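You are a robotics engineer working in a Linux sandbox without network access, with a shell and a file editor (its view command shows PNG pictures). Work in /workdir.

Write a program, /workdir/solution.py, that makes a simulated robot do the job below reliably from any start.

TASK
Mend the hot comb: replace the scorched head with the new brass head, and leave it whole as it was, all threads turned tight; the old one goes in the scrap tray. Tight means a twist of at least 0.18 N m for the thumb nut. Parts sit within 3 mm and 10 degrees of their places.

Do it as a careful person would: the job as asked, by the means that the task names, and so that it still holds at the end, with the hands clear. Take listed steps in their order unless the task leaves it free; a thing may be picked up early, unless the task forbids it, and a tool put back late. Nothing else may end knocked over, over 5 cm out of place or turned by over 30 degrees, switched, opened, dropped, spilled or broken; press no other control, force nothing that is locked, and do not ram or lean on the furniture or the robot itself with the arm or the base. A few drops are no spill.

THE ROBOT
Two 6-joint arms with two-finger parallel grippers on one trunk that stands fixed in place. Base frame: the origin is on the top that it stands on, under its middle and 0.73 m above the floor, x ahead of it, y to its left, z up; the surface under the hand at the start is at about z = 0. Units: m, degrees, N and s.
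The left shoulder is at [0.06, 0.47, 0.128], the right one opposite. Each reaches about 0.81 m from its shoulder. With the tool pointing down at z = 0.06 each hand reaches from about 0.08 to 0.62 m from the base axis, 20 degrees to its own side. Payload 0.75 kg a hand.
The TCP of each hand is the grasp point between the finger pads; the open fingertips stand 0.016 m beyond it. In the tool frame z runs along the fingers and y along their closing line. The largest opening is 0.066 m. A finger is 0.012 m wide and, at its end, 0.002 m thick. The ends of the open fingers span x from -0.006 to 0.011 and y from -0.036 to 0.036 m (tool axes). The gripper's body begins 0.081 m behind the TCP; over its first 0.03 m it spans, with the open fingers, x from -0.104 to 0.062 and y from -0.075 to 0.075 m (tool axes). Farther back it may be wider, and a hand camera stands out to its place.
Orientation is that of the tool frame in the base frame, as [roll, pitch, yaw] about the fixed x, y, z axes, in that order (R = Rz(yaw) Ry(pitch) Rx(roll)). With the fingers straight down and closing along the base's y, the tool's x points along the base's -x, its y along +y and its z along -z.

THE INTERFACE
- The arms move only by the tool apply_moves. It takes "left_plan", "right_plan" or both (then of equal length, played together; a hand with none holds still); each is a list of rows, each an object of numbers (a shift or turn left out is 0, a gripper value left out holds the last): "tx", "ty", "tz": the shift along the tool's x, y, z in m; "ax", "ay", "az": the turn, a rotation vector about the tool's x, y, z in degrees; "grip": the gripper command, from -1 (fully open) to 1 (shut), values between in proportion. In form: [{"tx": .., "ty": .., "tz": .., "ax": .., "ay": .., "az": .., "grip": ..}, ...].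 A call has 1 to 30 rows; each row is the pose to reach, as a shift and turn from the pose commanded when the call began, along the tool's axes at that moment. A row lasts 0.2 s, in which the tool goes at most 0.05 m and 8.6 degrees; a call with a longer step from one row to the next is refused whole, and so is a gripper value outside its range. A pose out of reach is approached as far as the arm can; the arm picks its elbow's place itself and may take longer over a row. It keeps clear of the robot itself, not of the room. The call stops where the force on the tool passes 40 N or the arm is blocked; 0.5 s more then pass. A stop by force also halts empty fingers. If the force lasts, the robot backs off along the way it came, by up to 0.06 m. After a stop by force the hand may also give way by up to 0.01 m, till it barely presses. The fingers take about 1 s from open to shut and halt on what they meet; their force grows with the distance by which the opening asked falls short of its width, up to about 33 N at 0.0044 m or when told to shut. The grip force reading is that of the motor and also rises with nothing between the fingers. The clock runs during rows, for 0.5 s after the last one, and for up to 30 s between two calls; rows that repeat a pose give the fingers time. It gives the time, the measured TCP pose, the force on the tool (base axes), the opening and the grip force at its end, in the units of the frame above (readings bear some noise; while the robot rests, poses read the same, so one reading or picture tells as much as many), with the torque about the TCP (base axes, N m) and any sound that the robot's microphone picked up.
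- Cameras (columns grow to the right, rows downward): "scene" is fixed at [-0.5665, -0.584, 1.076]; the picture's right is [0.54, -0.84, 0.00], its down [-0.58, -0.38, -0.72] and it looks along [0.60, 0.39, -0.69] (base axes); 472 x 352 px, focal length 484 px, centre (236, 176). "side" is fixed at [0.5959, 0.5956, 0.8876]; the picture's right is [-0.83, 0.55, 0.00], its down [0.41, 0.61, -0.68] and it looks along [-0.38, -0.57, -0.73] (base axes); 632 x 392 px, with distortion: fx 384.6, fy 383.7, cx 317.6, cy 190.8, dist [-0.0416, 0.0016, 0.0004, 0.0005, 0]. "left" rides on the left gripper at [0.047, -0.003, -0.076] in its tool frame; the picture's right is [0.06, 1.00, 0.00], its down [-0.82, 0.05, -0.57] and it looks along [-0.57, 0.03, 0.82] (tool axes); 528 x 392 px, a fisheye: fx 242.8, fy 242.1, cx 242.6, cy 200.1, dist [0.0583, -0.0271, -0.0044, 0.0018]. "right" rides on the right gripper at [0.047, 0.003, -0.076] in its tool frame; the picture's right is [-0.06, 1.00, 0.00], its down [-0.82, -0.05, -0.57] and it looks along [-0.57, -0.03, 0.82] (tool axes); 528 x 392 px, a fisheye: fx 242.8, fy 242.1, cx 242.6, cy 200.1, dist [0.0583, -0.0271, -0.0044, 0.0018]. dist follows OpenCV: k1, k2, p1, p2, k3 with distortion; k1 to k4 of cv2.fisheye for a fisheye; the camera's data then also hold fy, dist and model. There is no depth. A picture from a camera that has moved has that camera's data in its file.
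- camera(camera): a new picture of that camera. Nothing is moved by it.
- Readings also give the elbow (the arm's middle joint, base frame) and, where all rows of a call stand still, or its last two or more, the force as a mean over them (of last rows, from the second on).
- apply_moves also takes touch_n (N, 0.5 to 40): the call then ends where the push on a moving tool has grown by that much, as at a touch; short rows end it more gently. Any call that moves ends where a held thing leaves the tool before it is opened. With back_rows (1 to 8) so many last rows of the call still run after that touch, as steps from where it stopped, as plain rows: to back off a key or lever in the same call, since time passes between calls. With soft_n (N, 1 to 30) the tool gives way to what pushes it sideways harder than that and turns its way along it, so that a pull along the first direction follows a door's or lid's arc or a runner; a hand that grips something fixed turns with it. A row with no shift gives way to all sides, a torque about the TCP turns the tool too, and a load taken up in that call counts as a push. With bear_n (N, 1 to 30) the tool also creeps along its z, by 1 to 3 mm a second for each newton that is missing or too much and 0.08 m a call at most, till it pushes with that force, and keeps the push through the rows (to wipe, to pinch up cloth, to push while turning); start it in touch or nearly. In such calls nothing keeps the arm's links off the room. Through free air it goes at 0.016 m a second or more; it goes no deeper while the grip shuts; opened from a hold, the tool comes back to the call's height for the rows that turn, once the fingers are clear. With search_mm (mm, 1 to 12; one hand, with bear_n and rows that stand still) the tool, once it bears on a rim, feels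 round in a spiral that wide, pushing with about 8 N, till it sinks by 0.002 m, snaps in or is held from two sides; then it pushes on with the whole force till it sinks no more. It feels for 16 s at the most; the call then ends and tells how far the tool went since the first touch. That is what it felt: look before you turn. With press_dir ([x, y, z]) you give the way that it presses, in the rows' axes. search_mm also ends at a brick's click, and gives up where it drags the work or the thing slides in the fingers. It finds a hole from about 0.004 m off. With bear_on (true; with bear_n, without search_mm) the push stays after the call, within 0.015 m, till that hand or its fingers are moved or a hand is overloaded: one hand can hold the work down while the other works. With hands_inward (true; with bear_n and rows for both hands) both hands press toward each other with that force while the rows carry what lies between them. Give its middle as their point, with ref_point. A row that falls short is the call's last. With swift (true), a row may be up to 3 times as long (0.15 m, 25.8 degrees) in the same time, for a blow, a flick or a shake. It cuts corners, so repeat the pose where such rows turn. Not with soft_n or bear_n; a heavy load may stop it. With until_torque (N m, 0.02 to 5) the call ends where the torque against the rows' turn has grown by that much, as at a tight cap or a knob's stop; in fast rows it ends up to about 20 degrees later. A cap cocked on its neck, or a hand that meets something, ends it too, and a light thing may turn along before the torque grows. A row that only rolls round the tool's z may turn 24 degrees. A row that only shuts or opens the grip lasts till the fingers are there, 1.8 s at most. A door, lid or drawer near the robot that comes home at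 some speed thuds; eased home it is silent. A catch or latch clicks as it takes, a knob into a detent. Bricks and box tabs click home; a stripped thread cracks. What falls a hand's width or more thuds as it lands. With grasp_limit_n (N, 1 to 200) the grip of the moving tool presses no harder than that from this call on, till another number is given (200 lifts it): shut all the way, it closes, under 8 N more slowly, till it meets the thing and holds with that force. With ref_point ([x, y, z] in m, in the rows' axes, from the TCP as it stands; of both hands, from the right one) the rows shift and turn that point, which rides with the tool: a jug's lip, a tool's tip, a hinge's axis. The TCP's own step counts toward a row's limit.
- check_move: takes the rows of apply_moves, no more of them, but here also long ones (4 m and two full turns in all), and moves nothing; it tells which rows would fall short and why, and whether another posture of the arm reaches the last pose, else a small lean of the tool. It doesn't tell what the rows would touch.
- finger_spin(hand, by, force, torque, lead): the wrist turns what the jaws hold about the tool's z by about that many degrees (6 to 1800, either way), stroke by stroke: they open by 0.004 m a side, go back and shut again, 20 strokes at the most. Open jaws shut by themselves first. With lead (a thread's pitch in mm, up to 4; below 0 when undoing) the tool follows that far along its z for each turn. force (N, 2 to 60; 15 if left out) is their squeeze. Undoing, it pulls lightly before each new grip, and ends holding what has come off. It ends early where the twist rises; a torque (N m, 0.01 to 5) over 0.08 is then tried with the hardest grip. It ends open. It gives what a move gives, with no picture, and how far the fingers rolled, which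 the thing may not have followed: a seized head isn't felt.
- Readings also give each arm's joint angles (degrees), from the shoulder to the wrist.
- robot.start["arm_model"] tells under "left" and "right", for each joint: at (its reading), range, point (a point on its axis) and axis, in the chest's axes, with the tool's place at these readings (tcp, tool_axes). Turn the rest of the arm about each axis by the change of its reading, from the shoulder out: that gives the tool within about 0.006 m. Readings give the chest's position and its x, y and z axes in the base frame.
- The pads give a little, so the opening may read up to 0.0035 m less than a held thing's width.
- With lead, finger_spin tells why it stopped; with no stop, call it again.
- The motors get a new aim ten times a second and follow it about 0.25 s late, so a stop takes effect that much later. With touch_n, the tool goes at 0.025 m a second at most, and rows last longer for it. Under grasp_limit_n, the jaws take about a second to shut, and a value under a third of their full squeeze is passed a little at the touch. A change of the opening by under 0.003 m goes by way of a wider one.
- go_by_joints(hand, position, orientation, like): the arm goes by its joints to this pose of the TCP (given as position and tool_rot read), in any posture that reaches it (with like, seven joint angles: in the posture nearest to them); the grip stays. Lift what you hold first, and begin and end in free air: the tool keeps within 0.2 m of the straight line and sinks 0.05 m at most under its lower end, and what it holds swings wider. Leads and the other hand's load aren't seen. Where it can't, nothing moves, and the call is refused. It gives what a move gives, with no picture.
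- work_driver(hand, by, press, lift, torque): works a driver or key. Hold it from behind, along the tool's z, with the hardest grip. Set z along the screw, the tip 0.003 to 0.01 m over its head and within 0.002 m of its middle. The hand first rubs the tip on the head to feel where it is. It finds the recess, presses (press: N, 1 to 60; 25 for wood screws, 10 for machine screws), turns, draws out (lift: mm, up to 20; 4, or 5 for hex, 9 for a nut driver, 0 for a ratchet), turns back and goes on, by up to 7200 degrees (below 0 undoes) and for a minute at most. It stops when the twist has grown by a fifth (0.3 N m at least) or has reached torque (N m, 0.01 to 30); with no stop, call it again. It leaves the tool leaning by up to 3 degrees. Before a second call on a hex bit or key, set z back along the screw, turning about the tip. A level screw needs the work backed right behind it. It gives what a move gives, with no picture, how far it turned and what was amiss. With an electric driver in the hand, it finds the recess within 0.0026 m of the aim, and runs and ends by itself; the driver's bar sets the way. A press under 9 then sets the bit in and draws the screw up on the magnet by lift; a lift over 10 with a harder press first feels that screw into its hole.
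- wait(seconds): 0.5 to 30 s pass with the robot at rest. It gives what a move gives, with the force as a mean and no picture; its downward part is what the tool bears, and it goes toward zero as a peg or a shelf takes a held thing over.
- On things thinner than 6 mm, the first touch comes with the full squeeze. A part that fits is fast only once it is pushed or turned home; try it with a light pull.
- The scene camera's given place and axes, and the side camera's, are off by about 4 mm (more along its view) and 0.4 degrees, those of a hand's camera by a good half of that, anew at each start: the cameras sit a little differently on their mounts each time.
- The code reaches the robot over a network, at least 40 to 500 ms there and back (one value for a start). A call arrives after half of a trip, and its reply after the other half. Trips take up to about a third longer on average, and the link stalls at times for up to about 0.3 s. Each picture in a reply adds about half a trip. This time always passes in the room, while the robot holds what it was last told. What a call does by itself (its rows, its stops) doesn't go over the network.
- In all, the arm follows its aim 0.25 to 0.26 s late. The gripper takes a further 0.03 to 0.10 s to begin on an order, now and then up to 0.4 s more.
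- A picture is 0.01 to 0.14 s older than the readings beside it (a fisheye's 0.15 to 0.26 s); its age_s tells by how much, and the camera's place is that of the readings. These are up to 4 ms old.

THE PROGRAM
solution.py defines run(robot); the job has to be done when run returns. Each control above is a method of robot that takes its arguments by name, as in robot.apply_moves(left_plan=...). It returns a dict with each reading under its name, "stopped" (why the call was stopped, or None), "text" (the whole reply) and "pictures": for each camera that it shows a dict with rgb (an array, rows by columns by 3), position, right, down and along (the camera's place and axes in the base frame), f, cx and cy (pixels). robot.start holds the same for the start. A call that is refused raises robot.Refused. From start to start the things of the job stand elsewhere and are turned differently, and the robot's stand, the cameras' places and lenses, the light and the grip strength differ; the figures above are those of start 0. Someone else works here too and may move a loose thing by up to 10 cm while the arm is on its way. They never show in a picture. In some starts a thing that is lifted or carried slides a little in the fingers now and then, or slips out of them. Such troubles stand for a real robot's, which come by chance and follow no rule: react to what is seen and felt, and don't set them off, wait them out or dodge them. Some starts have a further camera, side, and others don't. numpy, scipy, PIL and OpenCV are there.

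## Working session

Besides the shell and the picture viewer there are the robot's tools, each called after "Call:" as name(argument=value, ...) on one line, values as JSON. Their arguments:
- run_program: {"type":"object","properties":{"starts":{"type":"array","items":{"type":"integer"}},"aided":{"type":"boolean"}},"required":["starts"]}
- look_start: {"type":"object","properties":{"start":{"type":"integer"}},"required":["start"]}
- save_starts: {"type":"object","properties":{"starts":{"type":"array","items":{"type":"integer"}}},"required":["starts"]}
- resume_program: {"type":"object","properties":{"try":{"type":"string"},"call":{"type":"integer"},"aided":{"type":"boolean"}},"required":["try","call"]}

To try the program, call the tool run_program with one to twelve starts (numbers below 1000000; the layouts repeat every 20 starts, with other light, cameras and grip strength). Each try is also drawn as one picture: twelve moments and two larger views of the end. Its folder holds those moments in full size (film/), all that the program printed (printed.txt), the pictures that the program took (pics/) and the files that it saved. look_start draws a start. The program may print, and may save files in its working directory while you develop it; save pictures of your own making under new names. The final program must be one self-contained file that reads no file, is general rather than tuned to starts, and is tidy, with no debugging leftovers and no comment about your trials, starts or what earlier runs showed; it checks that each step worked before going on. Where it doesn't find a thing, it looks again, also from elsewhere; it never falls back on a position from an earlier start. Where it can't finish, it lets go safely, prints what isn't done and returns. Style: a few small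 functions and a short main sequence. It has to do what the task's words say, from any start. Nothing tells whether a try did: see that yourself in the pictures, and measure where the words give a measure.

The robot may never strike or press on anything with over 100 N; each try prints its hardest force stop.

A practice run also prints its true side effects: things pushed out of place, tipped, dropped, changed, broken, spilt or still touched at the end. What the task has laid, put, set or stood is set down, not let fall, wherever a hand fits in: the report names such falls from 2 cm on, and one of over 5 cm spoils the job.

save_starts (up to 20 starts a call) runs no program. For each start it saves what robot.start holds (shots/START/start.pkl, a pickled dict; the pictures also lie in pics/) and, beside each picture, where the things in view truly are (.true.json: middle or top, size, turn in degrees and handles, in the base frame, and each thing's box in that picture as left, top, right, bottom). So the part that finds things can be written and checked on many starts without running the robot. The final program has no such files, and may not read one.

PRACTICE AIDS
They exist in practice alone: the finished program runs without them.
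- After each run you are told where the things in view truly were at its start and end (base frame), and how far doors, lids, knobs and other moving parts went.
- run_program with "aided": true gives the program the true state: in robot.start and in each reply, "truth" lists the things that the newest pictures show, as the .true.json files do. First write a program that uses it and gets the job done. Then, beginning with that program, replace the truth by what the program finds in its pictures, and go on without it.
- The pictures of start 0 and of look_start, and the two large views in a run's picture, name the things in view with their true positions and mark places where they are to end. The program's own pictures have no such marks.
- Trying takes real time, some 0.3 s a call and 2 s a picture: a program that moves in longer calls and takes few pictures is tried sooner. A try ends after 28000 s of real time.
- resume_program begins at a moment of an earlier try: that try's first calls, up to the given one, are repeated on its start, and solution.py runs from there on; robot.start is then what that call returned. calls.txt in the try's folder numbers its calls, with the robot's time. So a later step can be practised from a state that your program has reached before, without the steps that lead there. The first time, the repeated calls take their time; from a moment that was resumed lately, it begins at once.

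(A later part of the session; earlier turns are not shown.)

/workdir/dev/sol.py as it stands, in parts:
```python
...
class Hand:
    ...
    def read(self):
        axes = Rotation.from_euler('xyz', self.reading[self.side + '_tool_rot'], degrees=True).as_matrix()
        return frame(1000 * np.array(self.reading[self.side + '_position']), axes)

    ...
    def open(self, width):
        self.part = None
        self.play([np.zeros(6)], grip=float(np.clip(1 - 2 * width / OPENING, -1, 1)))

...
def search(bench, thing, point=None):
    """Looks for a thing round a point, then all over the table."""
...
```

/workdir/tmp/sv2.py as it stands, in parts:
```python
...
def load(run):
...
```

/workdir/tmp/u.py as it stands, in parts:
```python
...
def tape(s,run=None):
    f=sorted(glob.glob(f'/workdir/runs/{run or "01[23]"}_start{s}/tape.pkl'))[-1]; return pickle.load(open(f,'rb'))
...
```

Call:
run_program(starts=[160,165,180,185,186,189,196,199,183,187,194,197], aided=true)

```text
start 160: the program ran to its end; ended at 844 s after 436 calls; force stops 0; side effects: none; picture: runs/026_start160/film.png
truly, at the start (base frame, m): brass head middle [0.076, -0.257, 0.007], turned -7.0 degrees; heat guard middle [0.173, -0.027, 0.213], turned -100.0 degrees; thumb nut middle [0.175, -0.015, 0.229], turned -100.0 degrees; scorched head middle [0.173, -0.028, 0.171], turned -100.0 degrees; scrap top [0.23, 0.23, 0.004], turned -100.0 degrees; black hair swatch middle [0.191, 0.41, 0.009], turned 176.0 degrees; leaflet middle [0.422, 0.185, 0.133], turned -105.0 degrees; scrap tray middle [0.23, 0.23, 0.013], turned -100.0 degrees
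truly, at the end (base frame, m): brass head middle [0.173, -0.027, 0.171], turned -102.0 degrees; heat guard middle [0.173, -0.026, 0.213], turned -101.0 degrees; thumb nut middle [0.175, -0.015, 0.229], turned 163.0 degrees; scorched head middle [0.23, 0.229, 0.04], turned -10.0 degrees; scrap top [0.23, 0.23, 0.004], turned -100.0 degrees; black hair swatch middle [0.191, 0.41, 0.009], turned 176.0 degrees; leaflet middle [0.422, 0.185, 0.133], turned -105.0 degrees; scrap tray middle [0.23, 0.23, 0.013], turned -100.0 degrees
The comb is mended.

start 165: the program ran to its end; ended at 782 s after 404 calls; force stops 0; side effects: none; picture: runs/026_start165/film.png
truly, at the start (base frame, m): brass head middle [0.3, -0.158, 0.007], turned 165.0 degrees; heat guard middle [0.244, -0.098, 0.213], turned -100.0 degrees; thumb nut middle [0.246, -0.085, 0.229], turned -100.0 degrees; scorched head middle [0.244, -0.099, 0.171], turned -100.0 degrees; scrap top [0.301, 0.159, 0.004], turned -100.0 degrees; black hair swatch middle [0.262, 0.339, 0.009], turned 176.0 degrees; peg block middle [0.212, -0.272, 0.017], turned -100.0 degrees; scrap tray middle [0.301, 0.159, 0.013], turned -100.0 degrees; leaflet middle [0.499, 0.143, 0.133], turned -104.0 degrees
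truly, at the end (base frame, m): brass head middle [0.244, -0.098, 0.171], turned -101.0 degrees; heat guard middle [0.244, -0.097, 0.213], turned -101.0 degrees; thumb nut middle [0.246, -0.085, 0.229], turned 124.0 degrees; scorched head middle [0.303, 0.155, 0.04], turned -85.0 degrees; scrap top [0.301, 0.159, 0.004], turned -100.0 degrees; black hair swatch middle [0.262, 0.339, 0.009], turned 176.0 degrees; peg block middle [0.212, -0.272, 0.017], turned -100.0 degrees; scrap tray middle [0.301, 0.159, 0.013], turned -100.0 degrees
The comb is mended.

start 180: the program ran to its end; ended at 905 s after 436 calls; force stops 0; side effects: none; picture: runs/026_start180/film.png
truly, at the start (base frame, m): brass head middle [0.076, -0.257, 0.007], turned -7.0 degrees; heat guard middle [0.173, -0.027, 0.213], turned -100.0 degrees; thumb nut middle [0.175, -0.015, 0.229], turned -100.0 degrees; scorched head middle [0.173, -0.028, 0.171], turned -100.0 degrees; scrap top [0.23, 0.23, 0.004], turned -100.0 degrees; black hair swatch middle [0.191, 0.41, 0.009], turned 176.0 degrees; leaflet middle [0.422, 0.185, 0.133], turned -105.0 degrees; scrap tray middle [0.23, 0.23, 0.013], turned -100.0 degrees
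truly, at the end (base frame, m): brass head middle [0.172, -0.028, 0.171], turned -102.0 degrees; heat guard middle [0.173, -0.027, 0.213], turned -101.0 degrees; thumb nut middle [0.175, -0.015, 0.229], turned 103.0 degrees; scorched head middle [0.23, 0.227, 0.04], turned -10.0 degrees; scrap top [0.23, 0.23, 0.004], turned -100.0 degrees; black hair swatch middle [0.191, 0.41, 0.009], turned 176.0 degrees; leaflet middle [0.422, 0.185, 0.133], turned -105.0 degrees; scrap tray middle [0.23, 0.23, 0.013], turned -100.0 degrees
The comb is mended.

start 185: the program ran to its end; ended at 825 s after 401 calls; force stops 0; side effects: none; picture: runs/026_start185/film.png
truly, at the start (base frame, m): brass head middle [0.3, -0.158, 0.007], turned 165.0 degrees; heat guard middle [0.244, -0.098, 0.213], turned -100.0 degrees; thumb nut middle [0.246, -0.085, 0.229], turned -100.0 degrees; scorched head middle [0.244, -0.099, 0.171], turned -100.0 degrees; scrap top [0.301, 0.159, 0.004], turned -100.0 degrees; black hair swatch middle [0.262, 0.339, 0.009], turned 176.0 degrees; peg block middle [0.212, -0.272, 0.017], turned -100.0 degrees; scrap tray middle [0.301, 0.159, 0.013], turned -100.0 degrees; leaflet middle [0.499, 0.143, 0.133], turned -104.0 degrees
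truly, at the end (base frame, m): brass head middle [0.244, -0.098, 0.171], turned -101.0 degrees; heat guard middle [0.244, -0.097, 0.213], turned -101.0 degrees; thumb nut middle [0.246, -0.085, 0.229], turned 107.0 degrees; scorched head middle [0.301, 0.153, 0.04], turned -86.0 degrees; scrap top [0.301, 0.159, 0.004], turned -100.0 degrees; black hair swatch middle [0.262, 0.339, 0.009], turned 176.0 degrees; peg block middle [0.212, -0.272, 0.017], turned -100.0 degrees
The comb is mended.

start 186: the program ran to its end; ended at 1052 s after 552 calls; force stops 0; side effects: none; picture: runs/026_start186/film.png
truly, at the start (base frame, m): brass head middle [0.362, -0.064, 0.036], turned 76.0 degrees; heat guard middle [0.314, -0.027, 0.213], turned -100.0 degrees; thumb nut middle [0.317, -0.015, 0.229], turned -100.0 degrees; scorched head middle [0.314, -0.028, 0.171], turned -100.0 degrees; scrap top [0.372, 0.23, 0.004], turned -100.0 degrees; black hair swatch middle [0.333, 0.41, 0.009], turned 176.0 degrees; scrap tray middle [0.372, 0.23, 0.013], turned -100.0 degrees; peg block middle [0.283, -0.201, 0.017], turned -100.0 degrees
truly, at the end (base frame, m): brass head middle [0.316, -0.028, 0.171], turned -95.0 degrees; heat guard middle [0.316, -0.027, 0.213], turned -96.0 degrees; thumb nut middle [0.317, -0.015, 0.229], turned -178.0 degrees; scorched head middle [0.375, 0.227, 0.04], turned -71.0 degrees; scrap top [0.372, 0.23, 0.004], turned -100.0 degrees; black hair swatch middle [0.333, 0.41, 0.009], turned 176.0 degrees; scrap tray middle [0.372, 0.23, 0.013], turned -100.0 degrees; peg block middle [0.283, -0.201, 0.017], turned -100.0 degrees
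[102] MISHAP ('the fingers missed the thumb nut',) 
[147] MISHAP ('stopped in row 4 (right hand): the arm was blocked (hand on something outside); the commanded pose is now the measured one',) 
[149] MISHAP ('the right arm fell short of its way',) 
The comb is mended.

start 189: the program ran to its end; ended at 726 s after 399 calls; force stops 0; side effects: none; picture: runs/026_start189/film.png
truly, at the start (base frame, m): brass head middle [0.482, -0.144, 0.007], turned -129.0 degrees; heat guard middle [0.314, 0.043, 0.213], turned -100.0 degrees; thumb nut middle [0.317, 0.056, 0.229], turned -100.0 degrees; scorched head middle [0.314, 0.043, 0.171], turned -100.0 degrees; scrap top [0.372, 0.3, 0.004], turned -100.0 degrees; black hair swatch middle [0.333, 0.48, 0.009], turned 176.0 degrees; scrap tray middle [0.372, 0.3, 0.013], turned -100.0 degrees; leaflet middle [0.574, 0.263, 0.133], turned -93.0 degrees
truly, at the end (base frame, m): brass head middle [0.314, 0.043, 0.171], turned -102.0 degrees; heat guard middle [0.315, 0.044, 0.213], turned -100.0 degrees; thumb nut middle [0.317, 0.056, 0.229], turned 175.0 degrees; scorched head middle [0.375, 0.299, 0.04], turned 5.0 degrees; scrap top [0.372, 0.3, 0.004], turned -100.0 degrees; black hair swatch middle [0.333, 0.48, 0.009], turned 176.0 degrees; scrap tray middle [0.372, 0.3, 0.013], turned -100.0 degrees; leaflet middle [0.574, 0.263, 0.133], turned -93.0 degrees
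The comb is mended.

start 196: the program ran to its end; ended at 762 s after 406 calls; force stops 0; side effects: none; picture: runs/026_start196/film.png
truly, at the start (base frame, m): brass head middle [0.126, -0.01, 0.023], turned -119.0 degrees; heat guard middle [0.208, 0.008, 0.213], turned -100.0 degrees; thumb nut middle [0.211, 0.021, 0.229], turned -100.0 degrees; scorched head middle [0.208, 0.007, 0.171], turned -100.0 degrees; scrap top [0.265, 0.265, 0.004], turned -100.0 degrees; black hair swatch middle [0.227, 0.445, 0.009], turned 176.0 degrees; leaflet middle [0.487, 0.251, 0.133], turned -107.0 degrees; scrap tray middle [0.265, 0.265, 0.013], turned -100.0 degrees
truly, at the end (base frame, m): brass head middle [0.209, 0.008, 0.171], turned -101.0 degrees; heat guard middle [0.209, 0.009, 0.213], turned -101.0 degrees; thumb nut middle [0.211, 0.021, 0.229], turned -84.0 degrees; scorched head middle [0.268, 0.264, 0.04], turned 5.0 degrees; scrap top [0.265, 0.265, 0.004], turned -100.0 degrees; black hair swatch middle [0.227, 0.445, 0.009], turned 176.0 degrees; leaflet middle [0.487, 0.251, 0.133], turned -107.0 degrees; scrap tray middle [0.265, 0.265, 0.013], turned -100.0 degrees
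The comb is mended.

start 199: the program ran to its end; ended at 804 s after 435 calls; force stops 0; side effects: none; picture: runs/026_start199/film.png
truly, at the start (base frame, m): brass head middle [0.138, -0.131, 0.007], turned 40.0 degrees; heat guard middle [0.314, -0.098, 0.213], turned -100.0 degrees; thumb nut middle [0.317, -0.085, 0.229], turned -100.0 degrees; scorched head middle [0.314, -0.099, 0.171], turned -100.0 degrees; scrap top [0.372, 0.159, 0.004], turned -100.0 degrees; black hair swatch middle [0.333, 0.339, 0.009], turned 176.0 degrees; peg block middle [0.211, -0.236, 0.017], turned -72.0 degrees; scrap tray middle [0.372, 0.159, 0.013], turned -100.0 degrees
truly, at the end (base frame, m): brass head middle [0.314, -0.099, 0.171], turned -101.0 degrees; heat guard middle [0.315, -0.098, 0.213], turned -100.0 degrees; thumb nut middle [0.317, -0.085, 0.229], turned -153.0 degrees; scorched head middle [0.374, 0.158, 0.04], turned -70.0 degrees; scrap top [0.372, 0.159, 0.004], turned -100.0 degrees; black hair swatch middle [0.333, 0.339, 0.009], turned 176.0 degrees; peg block middle [0.211, -0.236, 0.017], turned -72.0 degrees
The comb is mended.

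start 183: the program ran to its end; ended at 730 s after 358 calls; force stops 0; side effects: none; picture: runs/026_start183/film.png
truly, at the start (base frame, m): brass head middle [0.212, 0.109, 0.036], turned 168.0 degrees; heat guard middle [0.138, 0.079, 0.213], turned -100.0 degrees; thumb nut middle [0.14, 0.091, 0.229], turned -100.0 degrees; scorched head middle [0.138, 0.078, 0.171], turned -100.0 degrees; scrap top [0.194, 0.336, 0.004], turned -100.0 degrees; leaflet middle [0.363, 0.337, 0.133], turned -90.0 degrees; scrap tray middle [0.194, 0.336, 0.013], turned -100.0 degrees; black hair swatch middle [0.156, 0.516, 0.009], turned 176.0 degrees
truly, at the end (base frame, m): brass head middle [0.138, 0.078, 0.171], turned -100.0 degrees; heat guard middle [0.138, 0.079, 0.213], turned -100.0 degrees; thumb nut middle [0.14, 0.092, 0.229], turned -169.0 degrees; scorched head middle [0.197, 0.341, 0.04], turned 50.0 degrees; scrap top [0.194, 0.336, 0.004], turned -100.0 degrees; leaflet middle [0.363, 0.337, 0.133], turned -90.0 degrees; scrap tray middle [0.194, 0.336, 0.013], turned -100.0 degrees
The comb is mended.

start 187: the program ran to its end; ended at 699 s after 363 calls; force stops 0; side effects: none; picture: runs/026_start187/film.png
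truly, at the start (base frame, m): brass head middle [0.132, -0.204, 0.036], turned -149.0 degrees; heat guard middle [0.244, -0.098, 0.213], turned -100.0 degrees; thumb nut middle [0.246, -0.085, 0.229], turned -100.0 degrees; scorched head middle [0.244, -0.099, 0.171], turned -100.0 degrees; scrap top [0.301, 0.159, 0.004], turned -100.0 degrees; black hair swatch middle [0.262, 0.339, 0.009], turned 176.0 degrees; peg block middle [0.212, -0.272, 0.017], turned -100.0 degrees; scrap tray middle [0.301, 0.159, 0.013], turned -100.0 degrees
truly, at the end (base frame, m): brass head middle [0.244, -0.098, 0.171], turned -101.0 degrees; heat guard middle [0.244, -0.097, 0.213], turned -101.0 degrees; thumb nut middle [0.246, -0.085, 0.229], turned 71.0 degrees; scorched head middle [0.302, 0.154, 0.04], turned -86.0 degrees; scrap top [0.301, 0.159, 0.004], turned -100.0 degrees; black hair swatch middle [0.262, 0.339, 0.009], turned 176.0 degrees; peg block middle [0.212, -0.272, 0.017], turned -100.0 degrees; scrap tray middle [0.301, 0.159, 0.013], turned -100.0 degrees
The comb is mended.

start 194: the program ran to its end; ended at 709 s after 371 calls; force stops 0; side effects: none; picture: runs/026_start194/film.png
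truly, at the start (base frame, m): brass head middle [0.257, -0.179, 0.036], turned -146.0 degrees; heat guard middle [0.173, 0.043, 0.213], turned -100.0 degrees; thumb nut middle [0.175, 0.056, 0.229], turned -100.0 degrees; scorched head middle [0.173, 0.043, 0.171], turned -100.0 degrees; scrap top [0.23, 0.3, 0.004], turned -100.0 degrees; leaflet middle [0.454, 0.269, 0.133], turned -105.0 degrees; scrap tray middle [0.23, 0.3, 0.013], turned -100.0 degrees
truly, at the end (base frame, m): brass head middle [0.173, 0.043, 0.171], turned -100.0 degrees; heat guard middle [0.173, 0.044, 0.213], turned -101.0 degrees; thumb nut middle [0.175, 0.056, 0.229], turned 162.0 degrees; scorched head middle [0.231, 0.302, 0.04], turned 20.0 degrees; scrap top [0.23, 0.3, 0.004], turned -100.0 degrees; leaflet middle [0.454, 0.269, 0.133], turned -105.0 degrees; scrap tray middle [0.23, 0.3, 0.013], turned -100.0 degrees
The comb is mended.

start 197: the program ran to its end; ended at 636 s after 356 calls; force stops 0; side effects: none; picture: runs/026_start197/film.png
truly, at the start (base frame, m): brass head middle [0.137, -0.082, 0.036], turned 26.0 degrees; heat guard middle [0.208, -0.133, 0.213], turned -100.0 degrees; thumb nut middle [0.211, -0.121, 0.229], turned -100.0 degrees; scorched head middle [0.208, -0.134, 0.171], turned -100.0 degrees; scrap top [0.265, 0.124, 0.004], turned -100.0 degrees; black hair swatch middle [0.227, 0.304, 0.009], turned 176.0 degrees; peg block middle [0.177, -0.307, 0.017], turned -100.0 degrees
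truly, at the end (base frame, m): brass head middle [0.209, -0.133, 0.171], turned -100.0 degrees; heat guard middle [0.208, -0.132, 0.213], turned -101.0 degrees; thumb nut middle [0.211, -0.121, 0.229], turned 84.0 degrees; scorched head middle [0.266, 0.13, 0.04], turned -145.0 degrees; scrap top [0.265, 0.124, 0.004], turned -100.0 degrees; black hair swatch middle [0.227, 0.304, 0.009], turned 176.0 degrees; peg block middle [0.177, -0.307, 0.017], turned -100.0 degrees
The comb is mended.
```

```bash
cd /workdir; python - <<'E'
import re,glob,numpy as np
for d in sorted(glob.glob('runs/026_start*')):
    L=open(d+'/log.txt').read().split('\n')
    F=[(np.linalg.norm(eval(m[2])),m[1]) for l in L for m in [re.match(r'\[(\d+)\].* F (\[.*?\]) M',l)] if m]
    r=[l for l in L if ' roll (4,)' in l]
    M=[eval(re.search(r' M (\[.*?\])',l)[1])[2] for l in r]
    s=[re.match(r'\[(\d+)\]',l)[1] for l in L if 'search_mm' in l]
    nut=[re.search(r'on rod thumb nut (\S+)',l)[1][:5] for l in L if 'on rod thumb nut' in l]
    print(d[-3:],'maxF %.0f@%s'%max(F),'windup',M[-7:],'search',s,'nut',nut,'detours',sum('DETOUR' in l for l in L),'finds',sum('] find' in l for l in L))
E
sed -n '/^\[4[0-9]\]/,/^\[16[0-9]\]/p' runs/026_start186/log.txt | cut -c1-190 | head -120
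```

```text
160 maxF 15@431 windup [0.21, 0.22, 0.27, 0.3, 0.4] search ['267', '271', '281', '371'] nut ['225.1', '226.1', '219.9'] detours 2 finds 3
165 maxF 14@185 windup [0.2, 0.21, 0.25, 0.27, 0.32, 0.35, 0.41] search ['242', '296', '339'] nut ['224.9', '226.1', '219.8'] detours 1 finds 3
180 maxF 17@427 windup [0.2, 0.22, 0.26, 0.35, 0.39] search [] nut ['225.3', '225.7', '220.4'] detours 2 finds 3
183 maxF 16@252 windup [0.3, 0.37, 0.46] search ['299'] nut ['223.7', '225.1', '219.0'] detours 0 finds 3
185 maxF 14@246 windup [0.2, 0.23, 0.26, 0.32, 0.34, 0.33, 0.39] search ['238', '290', '334'] nut ['225.1', '225.7', '219.6'] detours 1 finds 3
186 maxF 22@459 windup [0.17, 0.31, 0.26, 0.22, 0.22, 0.3, 0.38] search ['335'] nut ['221.0', '223.9', '224.7', '225.2', '218.1'] detours 1 finds 3
187 maxF 16@214 windup [0.18, 0.18, 0.24, 0.3, 0.29, 0.28, 0.42] search ['295'] nut ['225.0', '225.9', '219.6'] detours 0 finds 3
189 maxF 18@230 windup [0.11, 0.17, 0.15, 0.21, 0.22, 0.29, 0.37] search ['288'] nut ['224.2', '225.4', '219.0'] detours 1 finds 3
194 maxF 18@258 windup [0.23, 0.23, 0.3, 0.34, 0.45] search ['267'] nut ['225.1', '225.5', '219.6'] detours 0 finds 3
196 maxF 15@401 windup [0.26, 0.31, 0.34, 0.31, 0.41] search ['240', '296'] nut ['224.7', '226.0', '219.9'] detours 1 finds 3
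197 maxF 12@203 windup [0.2, 0.25, 0.31, 0.39] search ['296'] nut ['225.2', '226.2', '219.5'] detours 0 finds 3
199 maxF 15@366 windup [0.14, 0.19, 0.22, 0.24, 0.33, 0.37] search ['270', '324'] nut ['225.2', '226.2', '219.5'] detours 2 finds 3
[40]   approach [ 0.6  0.2 -0.6 -0.   0.4 -0.2]  t 122.8 p [312.3 -14.7 243.7] w 66.1 F [-4.5, -7.5, -6.1] M [0.26, -0.11, -0.01]  
[42]   roll (np.float64(158.5413133516647),)  t 126.5 p [315.  -15.8 236.7] w 42.0 F [9.0, 16.3, 6.8] M [-0.22, 0.01, 0.0]  
[44]   approach [ 0.4 -1.5 -0.8  0.1 -0.1  0. ]  t 129.1 p [311.4 -13.7 243.9] w 42.0 F [-5.8, -10.4, -5.2] M [0.19, -0.14, -0.02]  
[45]   shut ()  t 130.5 p [312.8 -13.7 243.7] w 25.9 F [6.0, 9.3, 9.8] M [-0.3, 0.24, 0.06]  
[46]   roll (-320,)  t 134.2 p [313.3 -14.1 242.4] w 25.2 F [3.8, 4.7, 6.9] M [-0.07, 0.16, -0.02]  
[48]   roll (np.float64(319.8936377421113),)  t 139.1 p [313.5 -11.2 233.6] w 42.3 F [5.1, 10.6, 1.5] M [-0.2, 0.15, 0.04]  
[55]   approach [-3.5 -0.5  3.   0.3 -0.8  0.2]  t 147.6 p [311.9 -17.7 240.1] w 42.3 F [3.8, 6.3, 1.7] M [-0.21, 0.07, -0.05]  
[56]   shut ()  t 149.1 p [312.8 -19.3 247. ] w 25.5 F [-0.1, 0.4, 4.6] M [-0.05, 0.28, 0.03]  
[57]   roll (-320,)  t 150.4 p [315.8 -18.7 246.9] w 25.5 F [2.4, 3.4, 3.4] M [0.0, 0.29, -0.01]  
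[59]   roll (np.float64(31.003699979104624),)  t 153.1 p [311.8 -20.1 247.4] w 41.6 F [-1.8, -2.9, -0.2] M [0.02, 0.02, 0.06]  
[62]   approach [-1.6 -1.3  0.5 -0.1  0.   0.1]  t 156.7 p [311.3 -15.7 242.6] w 41.6 F [0.3, 0.1, 1.4] M [-0.17, 0.14, 0.04]  
[63]   shut ()  t 158.2 p [313.2 -15.6 241.2] w 24.1 F [-0.6, -1.8, -0.1] M [0.19, -0.27, -0.03]  
[64]   roll (-320,)  t 161.2 p [312.  -10.8 241.7] w 24.1 F [1.5, 1.7, 0.3] M [0.39, 0.27, -0.02]  
[66]   roll (np.float64(182.64506206055393),)  t 164.9 p [312.  -15.6 239.4] w 42.0 F [-0.2, 1.5, 1.8] M [-0.22, 0.04, -0.02]  
[69]   approach [-1.3 -0.8  1.2 -0.1  0.4  0.1]  t 168.5 p [311.9 -15.4 242. ] w 42.0 F [0.8, 1.5, -0.3] M [0.02, 0.0, 0.02]  
[70]   shut ()  t 170.0 p [313.3 -15.9 241.2] w 24.1 F [1.3, 2.1, 3.9] M [0.0, 0.33, -0.01]  
[71]   roll (-320,)  t 173.9 p [310.9 -15.8 241.2] w 24.1 F [3.6, 5.2, 5.3] M [0.07, 0.11, -0.06]  
[73]   roll (np.float64(319.9355579434673),)  t 179.6 p [311.8 -15.9 245.2] w 42.0 F [0.8, 1.1, 1.6] M [-0.17, 0.03, -0.02]  
[74]   shut ()  t 181.0 p [313.1 -14.7 235.4] w 25.2 F [-1.0, -2.7, -10.6] M [0.32, -0.18, -0.03]  
[76]   roll (np.float64(0.19758490912610682),)  t 183.4 p [312.3 -15.6 238.6] w 42.3 F [1.6, 1.7, 0.1] M [0.11, -0.12, -0.04]  
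[81]   approach [-5.2 -1.9 23.8  0.2 -0.7 -0.1]  t 189.1 p [310.5 -19.2 219.3] w 42.3 F [10.0, 17.7, 6.9] M [-0.22, 0.14, 0.02]  
[82]   shut ()  t 190.5 p [311.5 -19.8 218.9] w 25.2 F [7.1, 12.0, 2.0] M [0.01, -0.04, 0.0]  
[84]   roll (np.float64(0.14297074368209906),)  t 192.9 p [311.  -20.8 220. ] w 42.3 F [1.6, 3.9, -1.7] M [0.07, -0.09, 0.01]  
[92]   approach [-8.9 -4.2 25.2  0.2 -0.6 -0. ]  t 202.6 p [307.7 -22.8 218. ] w 42.3 F [8.9, 16.5, 5.7] M [-0.19, 0.15, 0.0]  
[93]   shut ()  t 204.8 p [311.  -24.3 215.6] w 25.2 F [2.4, 2.6, 0.4] M [0.19, -0.13, -0.03]  
[95]   roll (np.float64(-0.17077731106343208),)  t 207.1 p [307.8 -22.9 216.1] w 42.0 F [7.7, 14.9, 4.2] M [-0.03, -0.02, 0.0]  
[101]   approach [-13.7  -6.4  15.4   0.3  -0.6  -0.3]  t 214.4 p [304.8 -27.3 227.9] w 42.0 F [10.0, 17.2, 7.3] M [-0.19, 0.07, 0.04]  
[102]   shut ()  t 215.9 p [310.6 -30.6 228.1] w 23.1 F [-2.5, -7.6, -5.7] M [0.28, -0.07, 0.05]  
[102] MISHAP ('the fingers missed the thumb nut',) 
Setback: the fingers missed the thumb nut.
[108]   see comb 0.71 |x| 0.7 at [314.1 -12.8   0.2] yaw -99.8 dhand [-0.2  0.1 -0.3  0.  -0.  -0. ]
[108]   on rod thumb nut 221.0634443176211 col 0.73 truth [317 -15 231] y7.0 t0
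[111]   see comb 0.60 |x| 0.8 at [314.  -12.8   0.2] yaw -99.9 dhand [ 0.1  0.2  0.   0.1 -0.  -0.1]
[113]   roll (-90,)  t 238.7 p [312.  -18.2 254.7] w 66.1 F [3.2, 6.3, 3.8] M [-0.03, 0.1, 0.06]  
[114]   see comb 0.62 |x| 0.5 at [314.  -12.8   0.2] yaw -99.9 dhand [-0.2 -0.   0.4  0.   0.  -0.1]
[115]   roll (180,)  t 242.4 p [314.1 -17.9 254.6] w 66.1 F [-2.2, -5.3, -5.0] M [0.19, -0.12, -0.01]  
[116]   see comb 0.67 |x| 1.0 at [313.9 -12.9   0.2] yaw -99.9 dhand [ 0.2 -0.4  0.1 -0.  -0.  -0.1]
[117]   roll (-90,)  t 245.2 p [312.7 -16.4 255.8] w 66.1 F [3.2, 3.7, 1.9] M [0.07, -0.01, 0.02]  
[118]   see comb 0.65 |x| 1.1 at [313.9 -12.9   0.2] yaw -99.9 dhand [ 0.  -0.   0.2 -0.   0.  -0.3]
[121]   approach [ 1.1  1.2 -1.5 -0.1  0.3 -0.4]  t 250.1 p [311.1 -14.7 244.6] w 66.1 F [-6.5, -9.8, -4.7] M [-0.1, -0.02, -0.05]  
[123]   roll (np.float64(157.66317580565777),)  t 253.6 p [313.7 -15.1 242.1] w 42.0 F [-5.3, -8.8, -5.0] M [0.14, -0.02, 0.06]  
[124]   shut ()  t 255.1 p [313.3 -14.9 242.1] w 24.5 F [-4.2, -8.5, -0.5] M [0.26, -0.06, 0.03]  
[125]   roll (-320,)  t 258.9 p [312.8 -15.8 241.6] w 24.1 F [3.5, 6.8, 7.8] M [-0.22, 0.24, -0.07]  
[127]   roll (np.float64(320.09562286946266),)  t 264.0 p [314.1 -14.3 240.4] w 42.0 F [0.1, 0.7, -0.6] M [-0.12, 0.01, -0.08]  
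[128]   approach [-0.6  0.8 -2.2 -0.1  0.3  0.3]  t 265.3 p [313.4 -15.  245.4] w 42.0 F [-7.2, -12.4, -6.9] M [0.21, -0.18, -0.01]  
[129]   shut ()  t 266.7 p [312.9 -14.8 245.7] w 24.5 F [-7.7, -14.5, -1.9] M [0.35, 0.14, 0.02]  
[130]   roll (-320,)  t 270.4 p [312.5 -15.7 246.2] w 24.1 F [3.1, 5.5, 7.1] M [-0.05, 0.34, -0.03]  
[132]   roll (np.float64(319.87968516946626),)  t 275.3 p [314.5 -14.6 242.4] w 42.3 F [2.4, 5.7, 3.6] M [-0.2, 0.05, 0.01]  
[133]   shut ()  t 276.8 p [313.  -12.9 235.7] w 24.1 F [-3.5, -5.4, -3.9] M [0.21, -0.14, -0.02]  
[135]   roll (np.float64(0.0996394541616894),)  t 279.3 p [313.5 -13.3 236.4] w 42.0 F [5.9, 11.1, 4.3] M [-0.17, 0.02, -0.06]  
[137]   approach [-0.2  0.3 -0.8  0.1 -0.1  0.3]  t 281.8 p [313.  -14.5 243.9] w 42.0 F [-5.9, -11.6, -6.1] M [0.21, -0.07, -0.05]  
[138]   shut ()  t 283.3 p [313.1 -13.6 239.1] w 24.1 F [4.9, 10.6, 10.1] M [-0.31, -0.01, -0.02]  
[139]   roll (-320,)  t 287.1 p [313.2 -14.7 239.9] w 24.1 F [-0.3, -0.8, -0.1] M [0.22, 0.11, 0.0]  
[141]   roll (np.float64(319.7011561264669),)  t 292.2 p [345.6 -43.2 234.5] w 42.3 F [8.1, -11.6, 6.9] M [0.48, -0.25, 1.33]  
[143]   approach [-16.   40.2   1.   -1.7   3.4   9.2]  t 294.7 p [352.1 -32.3 243.2] w 40.3 F [8.8, -3.2, 3.0] M [-0.13, 0.21, -0.15]  
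[144]   shut ()  t 296.2 p [333.4 -21.2 242.2] w 0.0 F [6.8, -1.4, 0.2] M [-0.09, 0.07, 0.0]  
[146]   roll (np.float64(-1.3524246749551025),)  t 298.9 p [352.2 -32.3 242.9] w 39.5 F [9.8, -4.9, -2.7] M [0.29, -0.03, -0.15]  
[147] MISHAP ('stopped in row 4 (right hand): the arm was blocked (hand on something outside); the commanded pose is now the measured one',) 
Setback: stopped in row 4 (right hand): the arm was blocked (hand on something outside); the commanded pose is now the measured one.
[149] MISHAP ('the right arm fell short of its way',) 
Setback: the right arm fell short of its way.
[152]   see comb 0.65 |x| 1.3 at [313.8 -13.    0.2] yaw -99.9 dhand [ 0.9  0.1 -1.   0.  -0.3  0.2]
[152]   on rod thumb nut 223.99849606390296 col 0.74 truth [317 -15 234] y-90.0 t0
[155]   see comb 0.55 |x| 0.7 at [313.9 -13.    0.2] yaw -100.0 dhand [-0.4  0.7  0.2  0.1  0.  -0.1]
[157]   roll (-90,)  t 321.9 p [310.8 -18.7 257.6] w 61.9 F [-3.4, -5.8, -3.7] M [0.16, -0.1, 0.01]  ['stops so far: 1']
[158]   see comb 0.61 |x| 0.8 at [313.8 -13.    0.2] yaw -100.0 dhand [-0.3 -0.1  0.5 -0.   0.1  0.2]
[159]   roll (180,)  t 325.8 p [313.4 -17.9 260.5] w 61.9 F [3.1, 5.5, 4.7] M [-0.25, 0.1, -0.01]  ['stops so far: 1']
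[160]   see comb 0.63 |x| 0.9 at [313.8 -13.    0.2] yaw -100.0 dhand [ 0.  -0.2  0.2 -0.   0.   0.2]
```

```bash
cd /workdir; cat tmp/tp.py; python - <<'E'
import pickle,numpy as np
np.set_printoptions(precision=1,suppress=True,linewidth=220)
T=pickle.load(open('runs/026_start186/tape.pkl','rb'))
for i in list(range(38,84))+list(range(136,150)):
    n,kw,r=T[i]
    if n!='apply_moves': continue
    p=kw['right_plan']; l=p[-1]
    print(i,len(p),np.array([1000*l['tx'],1000*l['ty'],1000*l['tz'],l['ax'],l['ay'],l['az']]),l.get('grip',''),'p',1000*np.array(r['right_position']),'J',np.array(r['right_joint angles']),(r['stopped'] or '')[:150])
print(T[57][2]['text'][-900:])
E
```

```text
import pickle,numpy as np,sys
np.set_printoptions(precision=1,suppress=True,linewidth=220)
def show(run,a,b):
    T=pickle.load(open(f'runs/{run}/tape.pkl','rb'))
    for i in range(a,b+1):
        n,kw,r=T[i]
        if n!='apply_moves': print(i,n); continue
        side='left' if 'left_plan' in kw else 'right'
        rows=kw[side+'_plan']; l=rows[-1]
        last=np.array([l.get(k,0) for k in ('tx','ty','tz','ax','ay','az')])*[1000,1000,1000,1,1,1]
        if isinstance(r,str): print(i,r); continue
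        print(i,side[0],len(rows),last,l.get('grip',''),{k:v for k,v in kw.items() if not k.endswith('plan') and k!='press_dir'} or '','->',1000*np.array(r[side+'_position']),r[side+'_tool_rot'],'J',np.delete(r[side+'_joint angles'],2),'F',r[side+'_force'],'w',r[side+'_grip_width'],(r['stopped'] or '')[:150])
if __name__=='__main__': show(sys.argv[1],int(sys.argv[2]),int(sys.argv[3]))
38 2 [ 0.7 -0.6  7.6  0.1  0.8  0.2]  p [314.5  -6.  240.5] J [ 61.2  38.6   0.   29.1   0.2 107.1   1.4] 
39 2 [ 1.4 -0.5 -3.6  0.   0.  -0. ]  p [313.9  -7.4 241.9] J [ 61.2  38.5   0.   29.    0.2 107.6   1.4] 
40 2 [ 0.3 -0.4 -2.4  0.   0.  -0. ]  p [313.5  -8.6 245.4] J [ 61.2  38.4   0.   28.4   0.2 108.1   1.4] 
41 1 [0. 0. 0. 0. 0. 0.] -0.2727272727272727 p [313.7  -9.4 248.8] J [ 61.2  38.4   0.   27.8   0.  108.5   1.4] 
42 7 [  0.    0.    0.    0.    0.  158.5]  p [315.4  -7.3 238.5] J [ 61.1  39.5   0.   27.8   0.1 108.4 159.5] 
43 2 [ 1.1 -1.4 -4.   0.  -0.  -0. ]  p [314.1 -10.  254.1] J [ 61.1  39.1   0.   25.4   0.1 109.9 159.8] 
44 2 [ 3.3 -1.9  9.5  0.4 -1.3 -0.4]  p [311.8  -5.1 245.6] J [ 61.5  42.4   0.   20.7   0.1 112.7 160. ] 
45 1 [0. 0. 0. 0. 0. 0.] 1.0 p [313.2  -5.1 245.4] J [ 61.5  42.4   0.   20.8  -0.1 112.4 160. ] 
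46 14 [   0.    0.    0.    0.    0. -320.]  p [314.7  -5.3 244.1] J [  61.3   43.4    0.    19.1   -0.1  113.3 -159.3] 
47 1 [0. 0. 0. 0. 0. 0.] -0.2727272727272727 p [311.9  -5.  246.5] J [  61.6   43.6    0.    18.2   -0.1  114.  -159.9] 
48 14 [  0.    0.    0.    0.    0.  319.9]  p [314.   -2.6 235.2] J [ 61.5  44.7   0.   18.4   0.  113.7 159.7] 
49 2 [-1.   0.  -3.9 -0.  -0.  -0. ]  p [312.4  -5.5 249.1] J [ 61.5  44.5   0.   16.    0.  115.2 159.8] 
50 2 [ 0.4  0.9  6.8  0.4 -1.1 -0.1]  p [312.5  -5.3 249.1] J [ 61.5  45.5   0.   14.   -0.1 116.3 159.8] 
51 2 [-0.4  0.8  4.4  0.4 -1.  -0.1]  p [312.   -6.2 241.5] J [ 61.5  44.8   0.   16.8  -0.1 115.4 159.8] 
52 2 [ 0.8  1.1 -2.5 -0.  -0.  -0. ]  p [312.1  -5.8 239.7] J [ 61.5  44.8   0.   17.3  -0.1 115.1 159.8] 
53 2 [ 0.5  1.1 -4.  -0.  -0.  -0. ]  p [311.9  -6.1 239.7] J [ 61.5  44.9   0.   17.2  -0.1 115.3 159.8] 
54 2 [ 0.8  1.2 -4.  -0.  -0.  -0. ]  p [311.8  -6.2 239.7] J [ 61.5  44.9   0.   17.2   0.  115.3 159.8] 
55 2 [ 0.9  1.3 -4.  -0.  -0.  -0. ]  p [312.4  -9.  241.5] J [ 61.3  44.8   0.   16.9   0.  116.  159.7] 
56 1 [0. 0. 0. 0. 0. 0.] 1.0 p [313.3 -10.6 248.5] J [ 61.1  46.2   0.   12.6   0.  118.2 159.3] 
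57 14 [   0.    0.    0.    0.    0. -320.]  p [315.9 -10.5 248.4] J [ 60.9  44.5   0.   16.    0.  116.1 129.6] 
58 1 [0. 0. 0. 0. 0. 0.] -0.2727272727272727 p [313.4 -10.1 248.3] J [ 61.2  44.5   0.   16.    0.  116.3 129. ] 
59 2 [ 0.  0.  0.  0.  0. 31.]  p [312.3 -11.4 248.9] J [ 61.2  44.6   0.   15.7   0.  116.9 159.6] 
60 2 [ 3.8  0.1  2.9  0.  -0.  -0. ]  p [312.5  -8.3 246.3] J [ 61.4  46.3   0.   12.8  -0.1 117.8 159.9] 
61 2 [ 2.7  0.4  1.7  0.1 -0.1 -0.1]  p [312.4  -8.3 245.8] J [ 61.4  46.4   0.   12.9  -0.1 117.8 159.9] 
62 2 [2.2 0.4 1.  0.  0.  0. ]  p [311.9  -6.9 244.1] J [ 61.5  46.7   0.   12.7  -0.1 117.8 160. ] 
63 1 [0. 0. 0. 0. 0. 0.] 1.0 p [313.8  -6.9 242.7] J [ 61.3  46.3   0.   13.7   0.  117.  160.1] 
64 14 [   0.    0.    0.    0.    0. -320.]  p [313.9  -4.3 243.3] J [ 61.4  45.8   0.   14.6   0.1 115.9 -22.2] 
65 1 [0. 0. 0. 0. 0. 0.] -0.2727272727272727 p [312.9  -6.  241.4] J [ 61.4  47.2   0.   12.2   0.1 117.9 -22.7] 
66 8 [  0.    0.    0.    0.    0.  182.6]  p [312.5  -6.9 240.9] J [ 61.4  45.5   0.   15.7   0.1 116.2 159.6] 
67 2 [ 0.6  0.3 -1.4 -0.  -0.  -0. ]  p [312.5  -6.9 240.8] J [ 61.4  45.5   0.   15.7   0.1 116.2 159.8] 
68 2 [ 1.6  0.7 -3.9  0.  -0.  -0.1]  p [312.5  -6.8 240.8] J [ 61.4  45.5   0.   15.7   0.1 116.2 159.8] 
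69 2 [ 1.2  0.6 -3.1 -0.  -0.  -0. ]  p [312.4  -6.7 243.5] J [ 61.4  46.3   0.   13.5   0.1 117.2 159.8] 
70 1 [0. 0. 0. 0. 0. 0.] 1.0 p [313.9  -7.2 242.7] J [ 61.3  47.    0.   12.4  -0.2 117.8 159.8] 
71 14 [   0.    0.    0.    0.    0. -320.]  p [312.3  -7.  242.8] J [  61.4   44.7    0.    16.9    0.1  115.5 -159.6] 
72 1 [0. 0. 0. 0. 0. 0.] -0.2727272727272727 p [311.7  -8.8 246.3] J [  61.4   44.9    0.    15.8    0.   116.4 -159.9] 
73 14 [  0.    0.    0.    0.    0.  319.9]  p [312.4  -7.2 246.8] J [ 61.4  45.7   0.   14.    0.  117.  159.6] 
74 1 [0. 0. 0. 0. 0. 0.] 1.0 p [313.6  -6.  236.9] J [ 61.4  45.6   0.   16.3   0.  115.8 159.7] 
75 1 [0. 0. 0. 0. 0. 0.] -0.2727272727272727 p [312.9  -6.6 240.6] J [ 61.4  46.2   0.   14.4   0.  116.8 159.7] 
76 1 [0.  0.  0.  0.  0.  0.2]  p [312.8  -6.9 240.1] J [ 61.4  45.6   0.   15.6   0.  116.3 159.7] 
77 2 [ 0.8  0.2 -2.1 -0.  -0.  -0. ]  p [312.8  -6.9 240.1] J [ 61.4  45.6   0.   15.6   0.  116.3 159.7] 
78 2 [ 1.6  0.5 -4.6 -0.  -0.  -0. ]  p [312.7  -7.4 236.5] J [ 61.4  47.6   0.   12.4   0.  118.3 159.7] 
79 2 [ 1.6  0.4 -6.5 -0.   0.  -0. ]  p [312.7  -6.8 236. ] J [ 61.4  48.1   0.   11.5   0.1 118.7 159.7] 
80 2 [ 1.2  0.5 -6.9 -0.  -0.  -0. ]  p [312.8  -6.7 235.9] J [ 61.4  48.1   0.   11.7   0.1 118.6 159.7] 
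81 3 [-4.  -1.2 16.6  0.   0.1  0.1]  p [310.8 -10.7 220.7] J [ 61.4  38.2   0.   33.7   0.  106.4 159.8] 
82 1 [0. 0. 0. 0. 0. 0.] 1.0 p [311.8 -11.3 220.4] J [ 61.2  37.5   0.   35.    0.  105.5 159.8] 
83 1 [0. 0. 0. 0. 0. 0.] -0.2727272727272727 p [311.3 -12.3 221. ] J [ 61.2  37.5   0.   34.9   0.  105.7 159.8] 
136 2 [-0.4 -0.3 -4.4  0.  -0.  -0. ]  p [312.6  -6.4 252.6] J [ 61.4  40.    0.   24.    0.2 110.3 159.8] 
137 2 [ 0.2 -0.3  7.3  0.4 -1.   0.1]  p [313.   -5.7 246.1] J [ 61.3  41.7   0.   22.    0.2 111.8 160.2] 
138 1 [0. 0. 0. 0. 0. 0.] 1.0 p [313.1  -4.8 241.2] J [ 61.4  42.1   0.   22.3   0.2 111.6 160.2] 
139 14 [   0.    0.    0.    0.    0. -320.]  p [314.2  -5.7 242.1] J [  61.2   42.     0.    22.3    0.2  111.6 -159.5] 
140 1 [0. 0. 0. 0. 0. 0.] -0.2727272727272727 p [314.8  -4.3 232.5] J [  61.2   42.     0.    24.2    0.3  110.6 -159.8] 
141 14 [  0.    0.    0.    0.    0.  319.7]  p [345.9 -34.8 236.1] J [ 57.1  41.3   0.   24.8  -1.2 112.8 151.6] 
142 4 [ 19.3 -25.7  -7.1   0.1   0.   -0. ]  p [351.9 -26.7 243.4] J [ 57.1  46.    0.   14.1  -1.4 116.  161.5] 
143 3 [-3.7 22.8  0.2 -0.1 -0.  -0. ]  p [352.7 -23.8 245.4] J [ 57.2  47.5   0.   10.8  -1.3 116.8 160.6] 
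144 1 [0. 0. 0. 0. 0. 0.] 1.0 p [333.7 -12.5 244.4] J [ 59.3  47.4   0.   11.2  -0.5 116.8 160. ] 
145 1 [0. 0. 0. 0. 0. 0.] -0.2727272727272727 p [353.  -22.7 244.9] J [ 57.1  47.3   0.   11.4  -0.8 116.2 161.3] 
146 1 [ 0.   0.   0.   0.   0.  -1.4]  p [352.8 -23.8 245.2] J [ 57.1  46.5   0.   12.9  -0.9 115.7 160.6] 
147 4 [  5.9 -31.3  -1.    0.1   0.1   0. ]  p [351.2 -28.1 245.5] J [ 57.4  40.2   0.   25.   -2.2 109.7 163.6] stopped in row 4 (right hand): the arm was blocked (hand on something outside); the commanded pose is now the measured one
148 1 [0. 0. 0. 0. 0. 0.] -0.8666666666666667 p [359.4 -33.6 246.6] J [ 56.3  40.2   0.   24.8  -2.2 109.7 163.9] 
149 8 [  1.9   1.1 -70.7  -0.   -0.   -0. ]  p [353.2 -33.  259.6] J [ 56.9  44.2   0.   14.3  -2.1 116.2 163.1] 
time: 150.4
left_position: [0.2997, 0.4706, 0.3243]
left_tool_rot: [180.0, -0.2, 179.8]
left_force: [1.6, 0.3, 1.0]
left_moment: [0.01, -0.01, 0.02]
left_grip_width: 0.0661
left_gripper_force: 0.1
left_joint angles: [-0.2, -19.5, 0.0, 91.4, 0.0, 108.5, -0.4]
left_elbow: [0.0161, 0.4699, 0.4311]
right_position: [0.3159, -0.0105, 0.2484]
right_tool_rot: [177.4, -2.1, 111.3]
right_force: [2.4, 3.4, 3.4]
right_moment: [0.0, 0.29, -0.01]
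right_grip_width: 0.0255
right_gripper_force: 31.3
right_joint angles: [60.9, 44.5, 0.0, 16.0, 0.0, 116.1, 129.6]
right_elbow: [0.1831, -0.2492, 0.2999]
right hand out of reach, approached as far as the arm can: row 2 (row 2: the arm is stretched; short by 0.003 m and 15.0 degrees)
right joints allow a turn about the tool's z of: [40.0, -300.0]
chest position: [0.0001, -0.0, 0.1279]
chest axes: [[1.0, 0.0, 0.0], [0.0, 1.0, 0.0], [0.0, 0.0, 1.0]]
```

```bash
cd /workdir; python - <<'E'
import pickle,glob,re,numpy as np
np.set_printoptions(precision=1,suppress=True,linewidth=220)
rows=[]
for d in sorted(glob.glob('runs/02[2456]_start*')):
    s=int(d.split('start')[1])
    if s%20 not in (6,9,19,12,8,1): continue
    T=pickle.load(open(d+'/tape.pkl','rb'))
    J=[];Z=[];short=0;F=[]
    for i,(n,kw,r) in enumerate(T):
        if n!='apply_moves' or isinstance(r,str): continue
        side='left' if 'left_plan' in kw else 'right'
        l=kw[side+'_plan'][-1]
        if abs(l['az'])>250:
            j=r[side+'_joint angles']; J.append([j[3]-11.3,180-j[1]-j[3]-j[5]]); Z.append(1000*r[side+'_position'][2]); short+='out of reach' in r['text']; F.append(np.linalg.norm(r[side+'_force']))
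    if J: print(d[5:],s%20,len(J),'elbow,lean',np.mean(J,0),'min',np.min(J,0)[0].round(),'z sd %.1f range %.1f'%(np.std(Z),np.ptp(Z)),'short',short,'F %.0f'%np.mean(F))
E
```

```text
022_start121 1 31 elbow,lean [58.4  0.5] min 57.0 z sd 2.0 range 7.0 short 0 F 5
022_start126 6 30 elbow,lean [21.5  6.9] min 10.0 z sd 2.6 range 10.6 short 0 F 10
022_start128 8 30 elbow,lean [77.8  0.1] min 77.0 z sd 2.0 range 6.0 short 0 F 4
022_start129 9 30 elbow,lean [34.   0.6] min 34.0 z sd 1.8 range 6.3 short 0 F 9
022_start132 12 17 elbow,lean [66.2  2. ] min 66.0 z sd 0.5 range 2.0 short 0 F 4
022_start139 19 31 elbow,lean [43.8 -2.9] min 43.0 z sd 1.5 range 5.7 short 0 F 5
024_start149 9 30 elbow,lean [33.2  0.4] min 32.0 z sd 1.5 range 6.6 short 0 F 6
024_start152 12 30 elbow,lean [65.9  2.1] min 65.0 z sd 1.7 range 7.3 short 0 F 4
024_start159 19 30 elbow,lean [42.6 -3.1] min 42.0 z sd 2.0 range 6.9 short 0 F 8
025_start161 1 30 elbow,lean [57.6  0.4] min 57.0 z sd 2.6 range 10.4 short 0 F 4
025_start166 6 32 elbow,lean [13.9  5. ] min 2.0 z sd 3.9 range 17.8 short 1 F 9
025_start168 8 30 elbow,lean [76.2 -0.4] min 76.0 z sd 1.2 range 6.6 short 0 F 3
025_start169 9 30 elbow,lean [33.5  0.4] min 32.0 z sd 1.9 range 10.7 short 0 F 9
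025_start179 19 32 elbow,lean [44.5 -2.4] min 43.0 z sd 2.6 range 7.8 short 0 F 5
026_start186 6 32 elbow,lean [7.  3.6] min 1.0 z sd 3.4 range 14.6 short 3 F 6
026_start189 9 30 elbow,lean [33.4  0.3] min 32.0 z sd 1.9 range 7.3 short 0 F 6
026_start199 19 32 elbow,lean [43.8 -2.8] min 42.0 z sd 2.3 range 8.7 short 0 F 5
```

```bash
cd /workdir; for d in runs/02[2456]_start*; do m=$(grep MISHAP $d/log.txt | sed -E "s/MISHAP \('//; s/',\).*//; s/the //g" | cut -c1-48 | head -5 | tr '\n' ';'); f=$(grep -c '\] find' $d/log.txt); [ -n "$m" -o $f -gt 3 ] && echo "${d:5} finds=$f $m"; done; grep -h "load" runs/026_start*/log.txt | awk '{print}' | python -c "
import sys,re,numpy as np
S=np.array([[float(v) for v in re.search(r'slip \[(.*?)\]',l)[1].split()] for l in sys.stdin if 'slip [' in l]); print(len(S),np.percentile(np.abs(S),[50,90,99,100],axis=0).round(1))"
```

```text
022_start120 finds=4 [212] brass head slipped out of fingers;[305] brass head is not on its seat;[454] thumb nut is not tight yet;[478] thumb nut is not tight yet;[505] thumb nut is not tight yet;
022_start125 finds=5 [125] heat guard slipped out of fingers;[191] brass head slipped out of fingers;     opt inf     opt inf[289] no hand can get at;     opt inf     opt inf[289] no hand can get at;     opt inf     opt inf[289] no hand can get at;
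022_start128 finds=3 [219] stopped in row 15 (right hand): force on t;
022_start129 finds=5 [177] brass head slipped out of fingers;[210] brass head slipped out of fingers;
022_start130 finds=3 [330] fingers missed thumb nut;[353] fingers missed thumb nut;[376] fingers missed thumb nut;[398] fingers missed thumb nut;[421] fingers missed thumb nut;
022_start132 finds=4 [246] fingers missed heat guard;[257] fingers missed heat guard;[268] fingers missed heat guard;[279] fingers missed heat guard;[290] fingers missed heat guard;
022_start139 finds=6 [183] brass head slipped out of fingers;[237] brass head slipped out of fingers;[405] thumb nut went past rod;
024_start145 finds=5 [178] brass head slipped out of fingers;[293] stopped in row 6 (left hand): arm was bloc;[294] stopped in row 4 (left hand): force on too;[295] stopped in row 4 (left hand): force on too;
024_start147 finds=5 [331] thumb nut missed rod;
024_start152 finds=4 [238] stopped in row 5 (left hand): force on too;
024_start157 finds=23 [372] thumb nut is not in sight;     opt inf     opt inf     opt inf     opt inf;[500] thumb nut is not in sight;
024_start159 finds=6 [410] thumb nut missed rod;
025_start160 finds=3 [136] stopped in row 2 (left hand): force on too;[138] there is no way to put heat guard down;[140] there is no way to put heat guard down;[141] there is no way to put heat guard down;[142] there is no way to put heat guard down;
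025_start164 finds=3 [147] scorched head has shifted in fingers;
025_start165 finds=17 [153] scorched head has shifted in fingers;[261] brass head slipped out of fingers;[324] brass head slipped out of fingers;[397] brass head could not be made out;[408] fingers missed brass head;
025_start166 finds=3 [392] thumb nut is not tight yet;
025_start169 finds=4 
025_start179 finds=5 [212] brass head slipped out of fingers;
026_start186 finds=3 [102] fingers missed thumb nut;[147] stopped in row 4 (right hand): arm was blo;[149] right arm fell short of its way;
476 [[1.1 0.1 0.8 0.3 0.6 0.7]
 [2.5 0.2 1.8 0.9 1.9 2. ]
 [3.5 0.8 4.  2.4 4.6 5.5]
 [5.2 1.  6.7 3.  6.9 6.2]]
```

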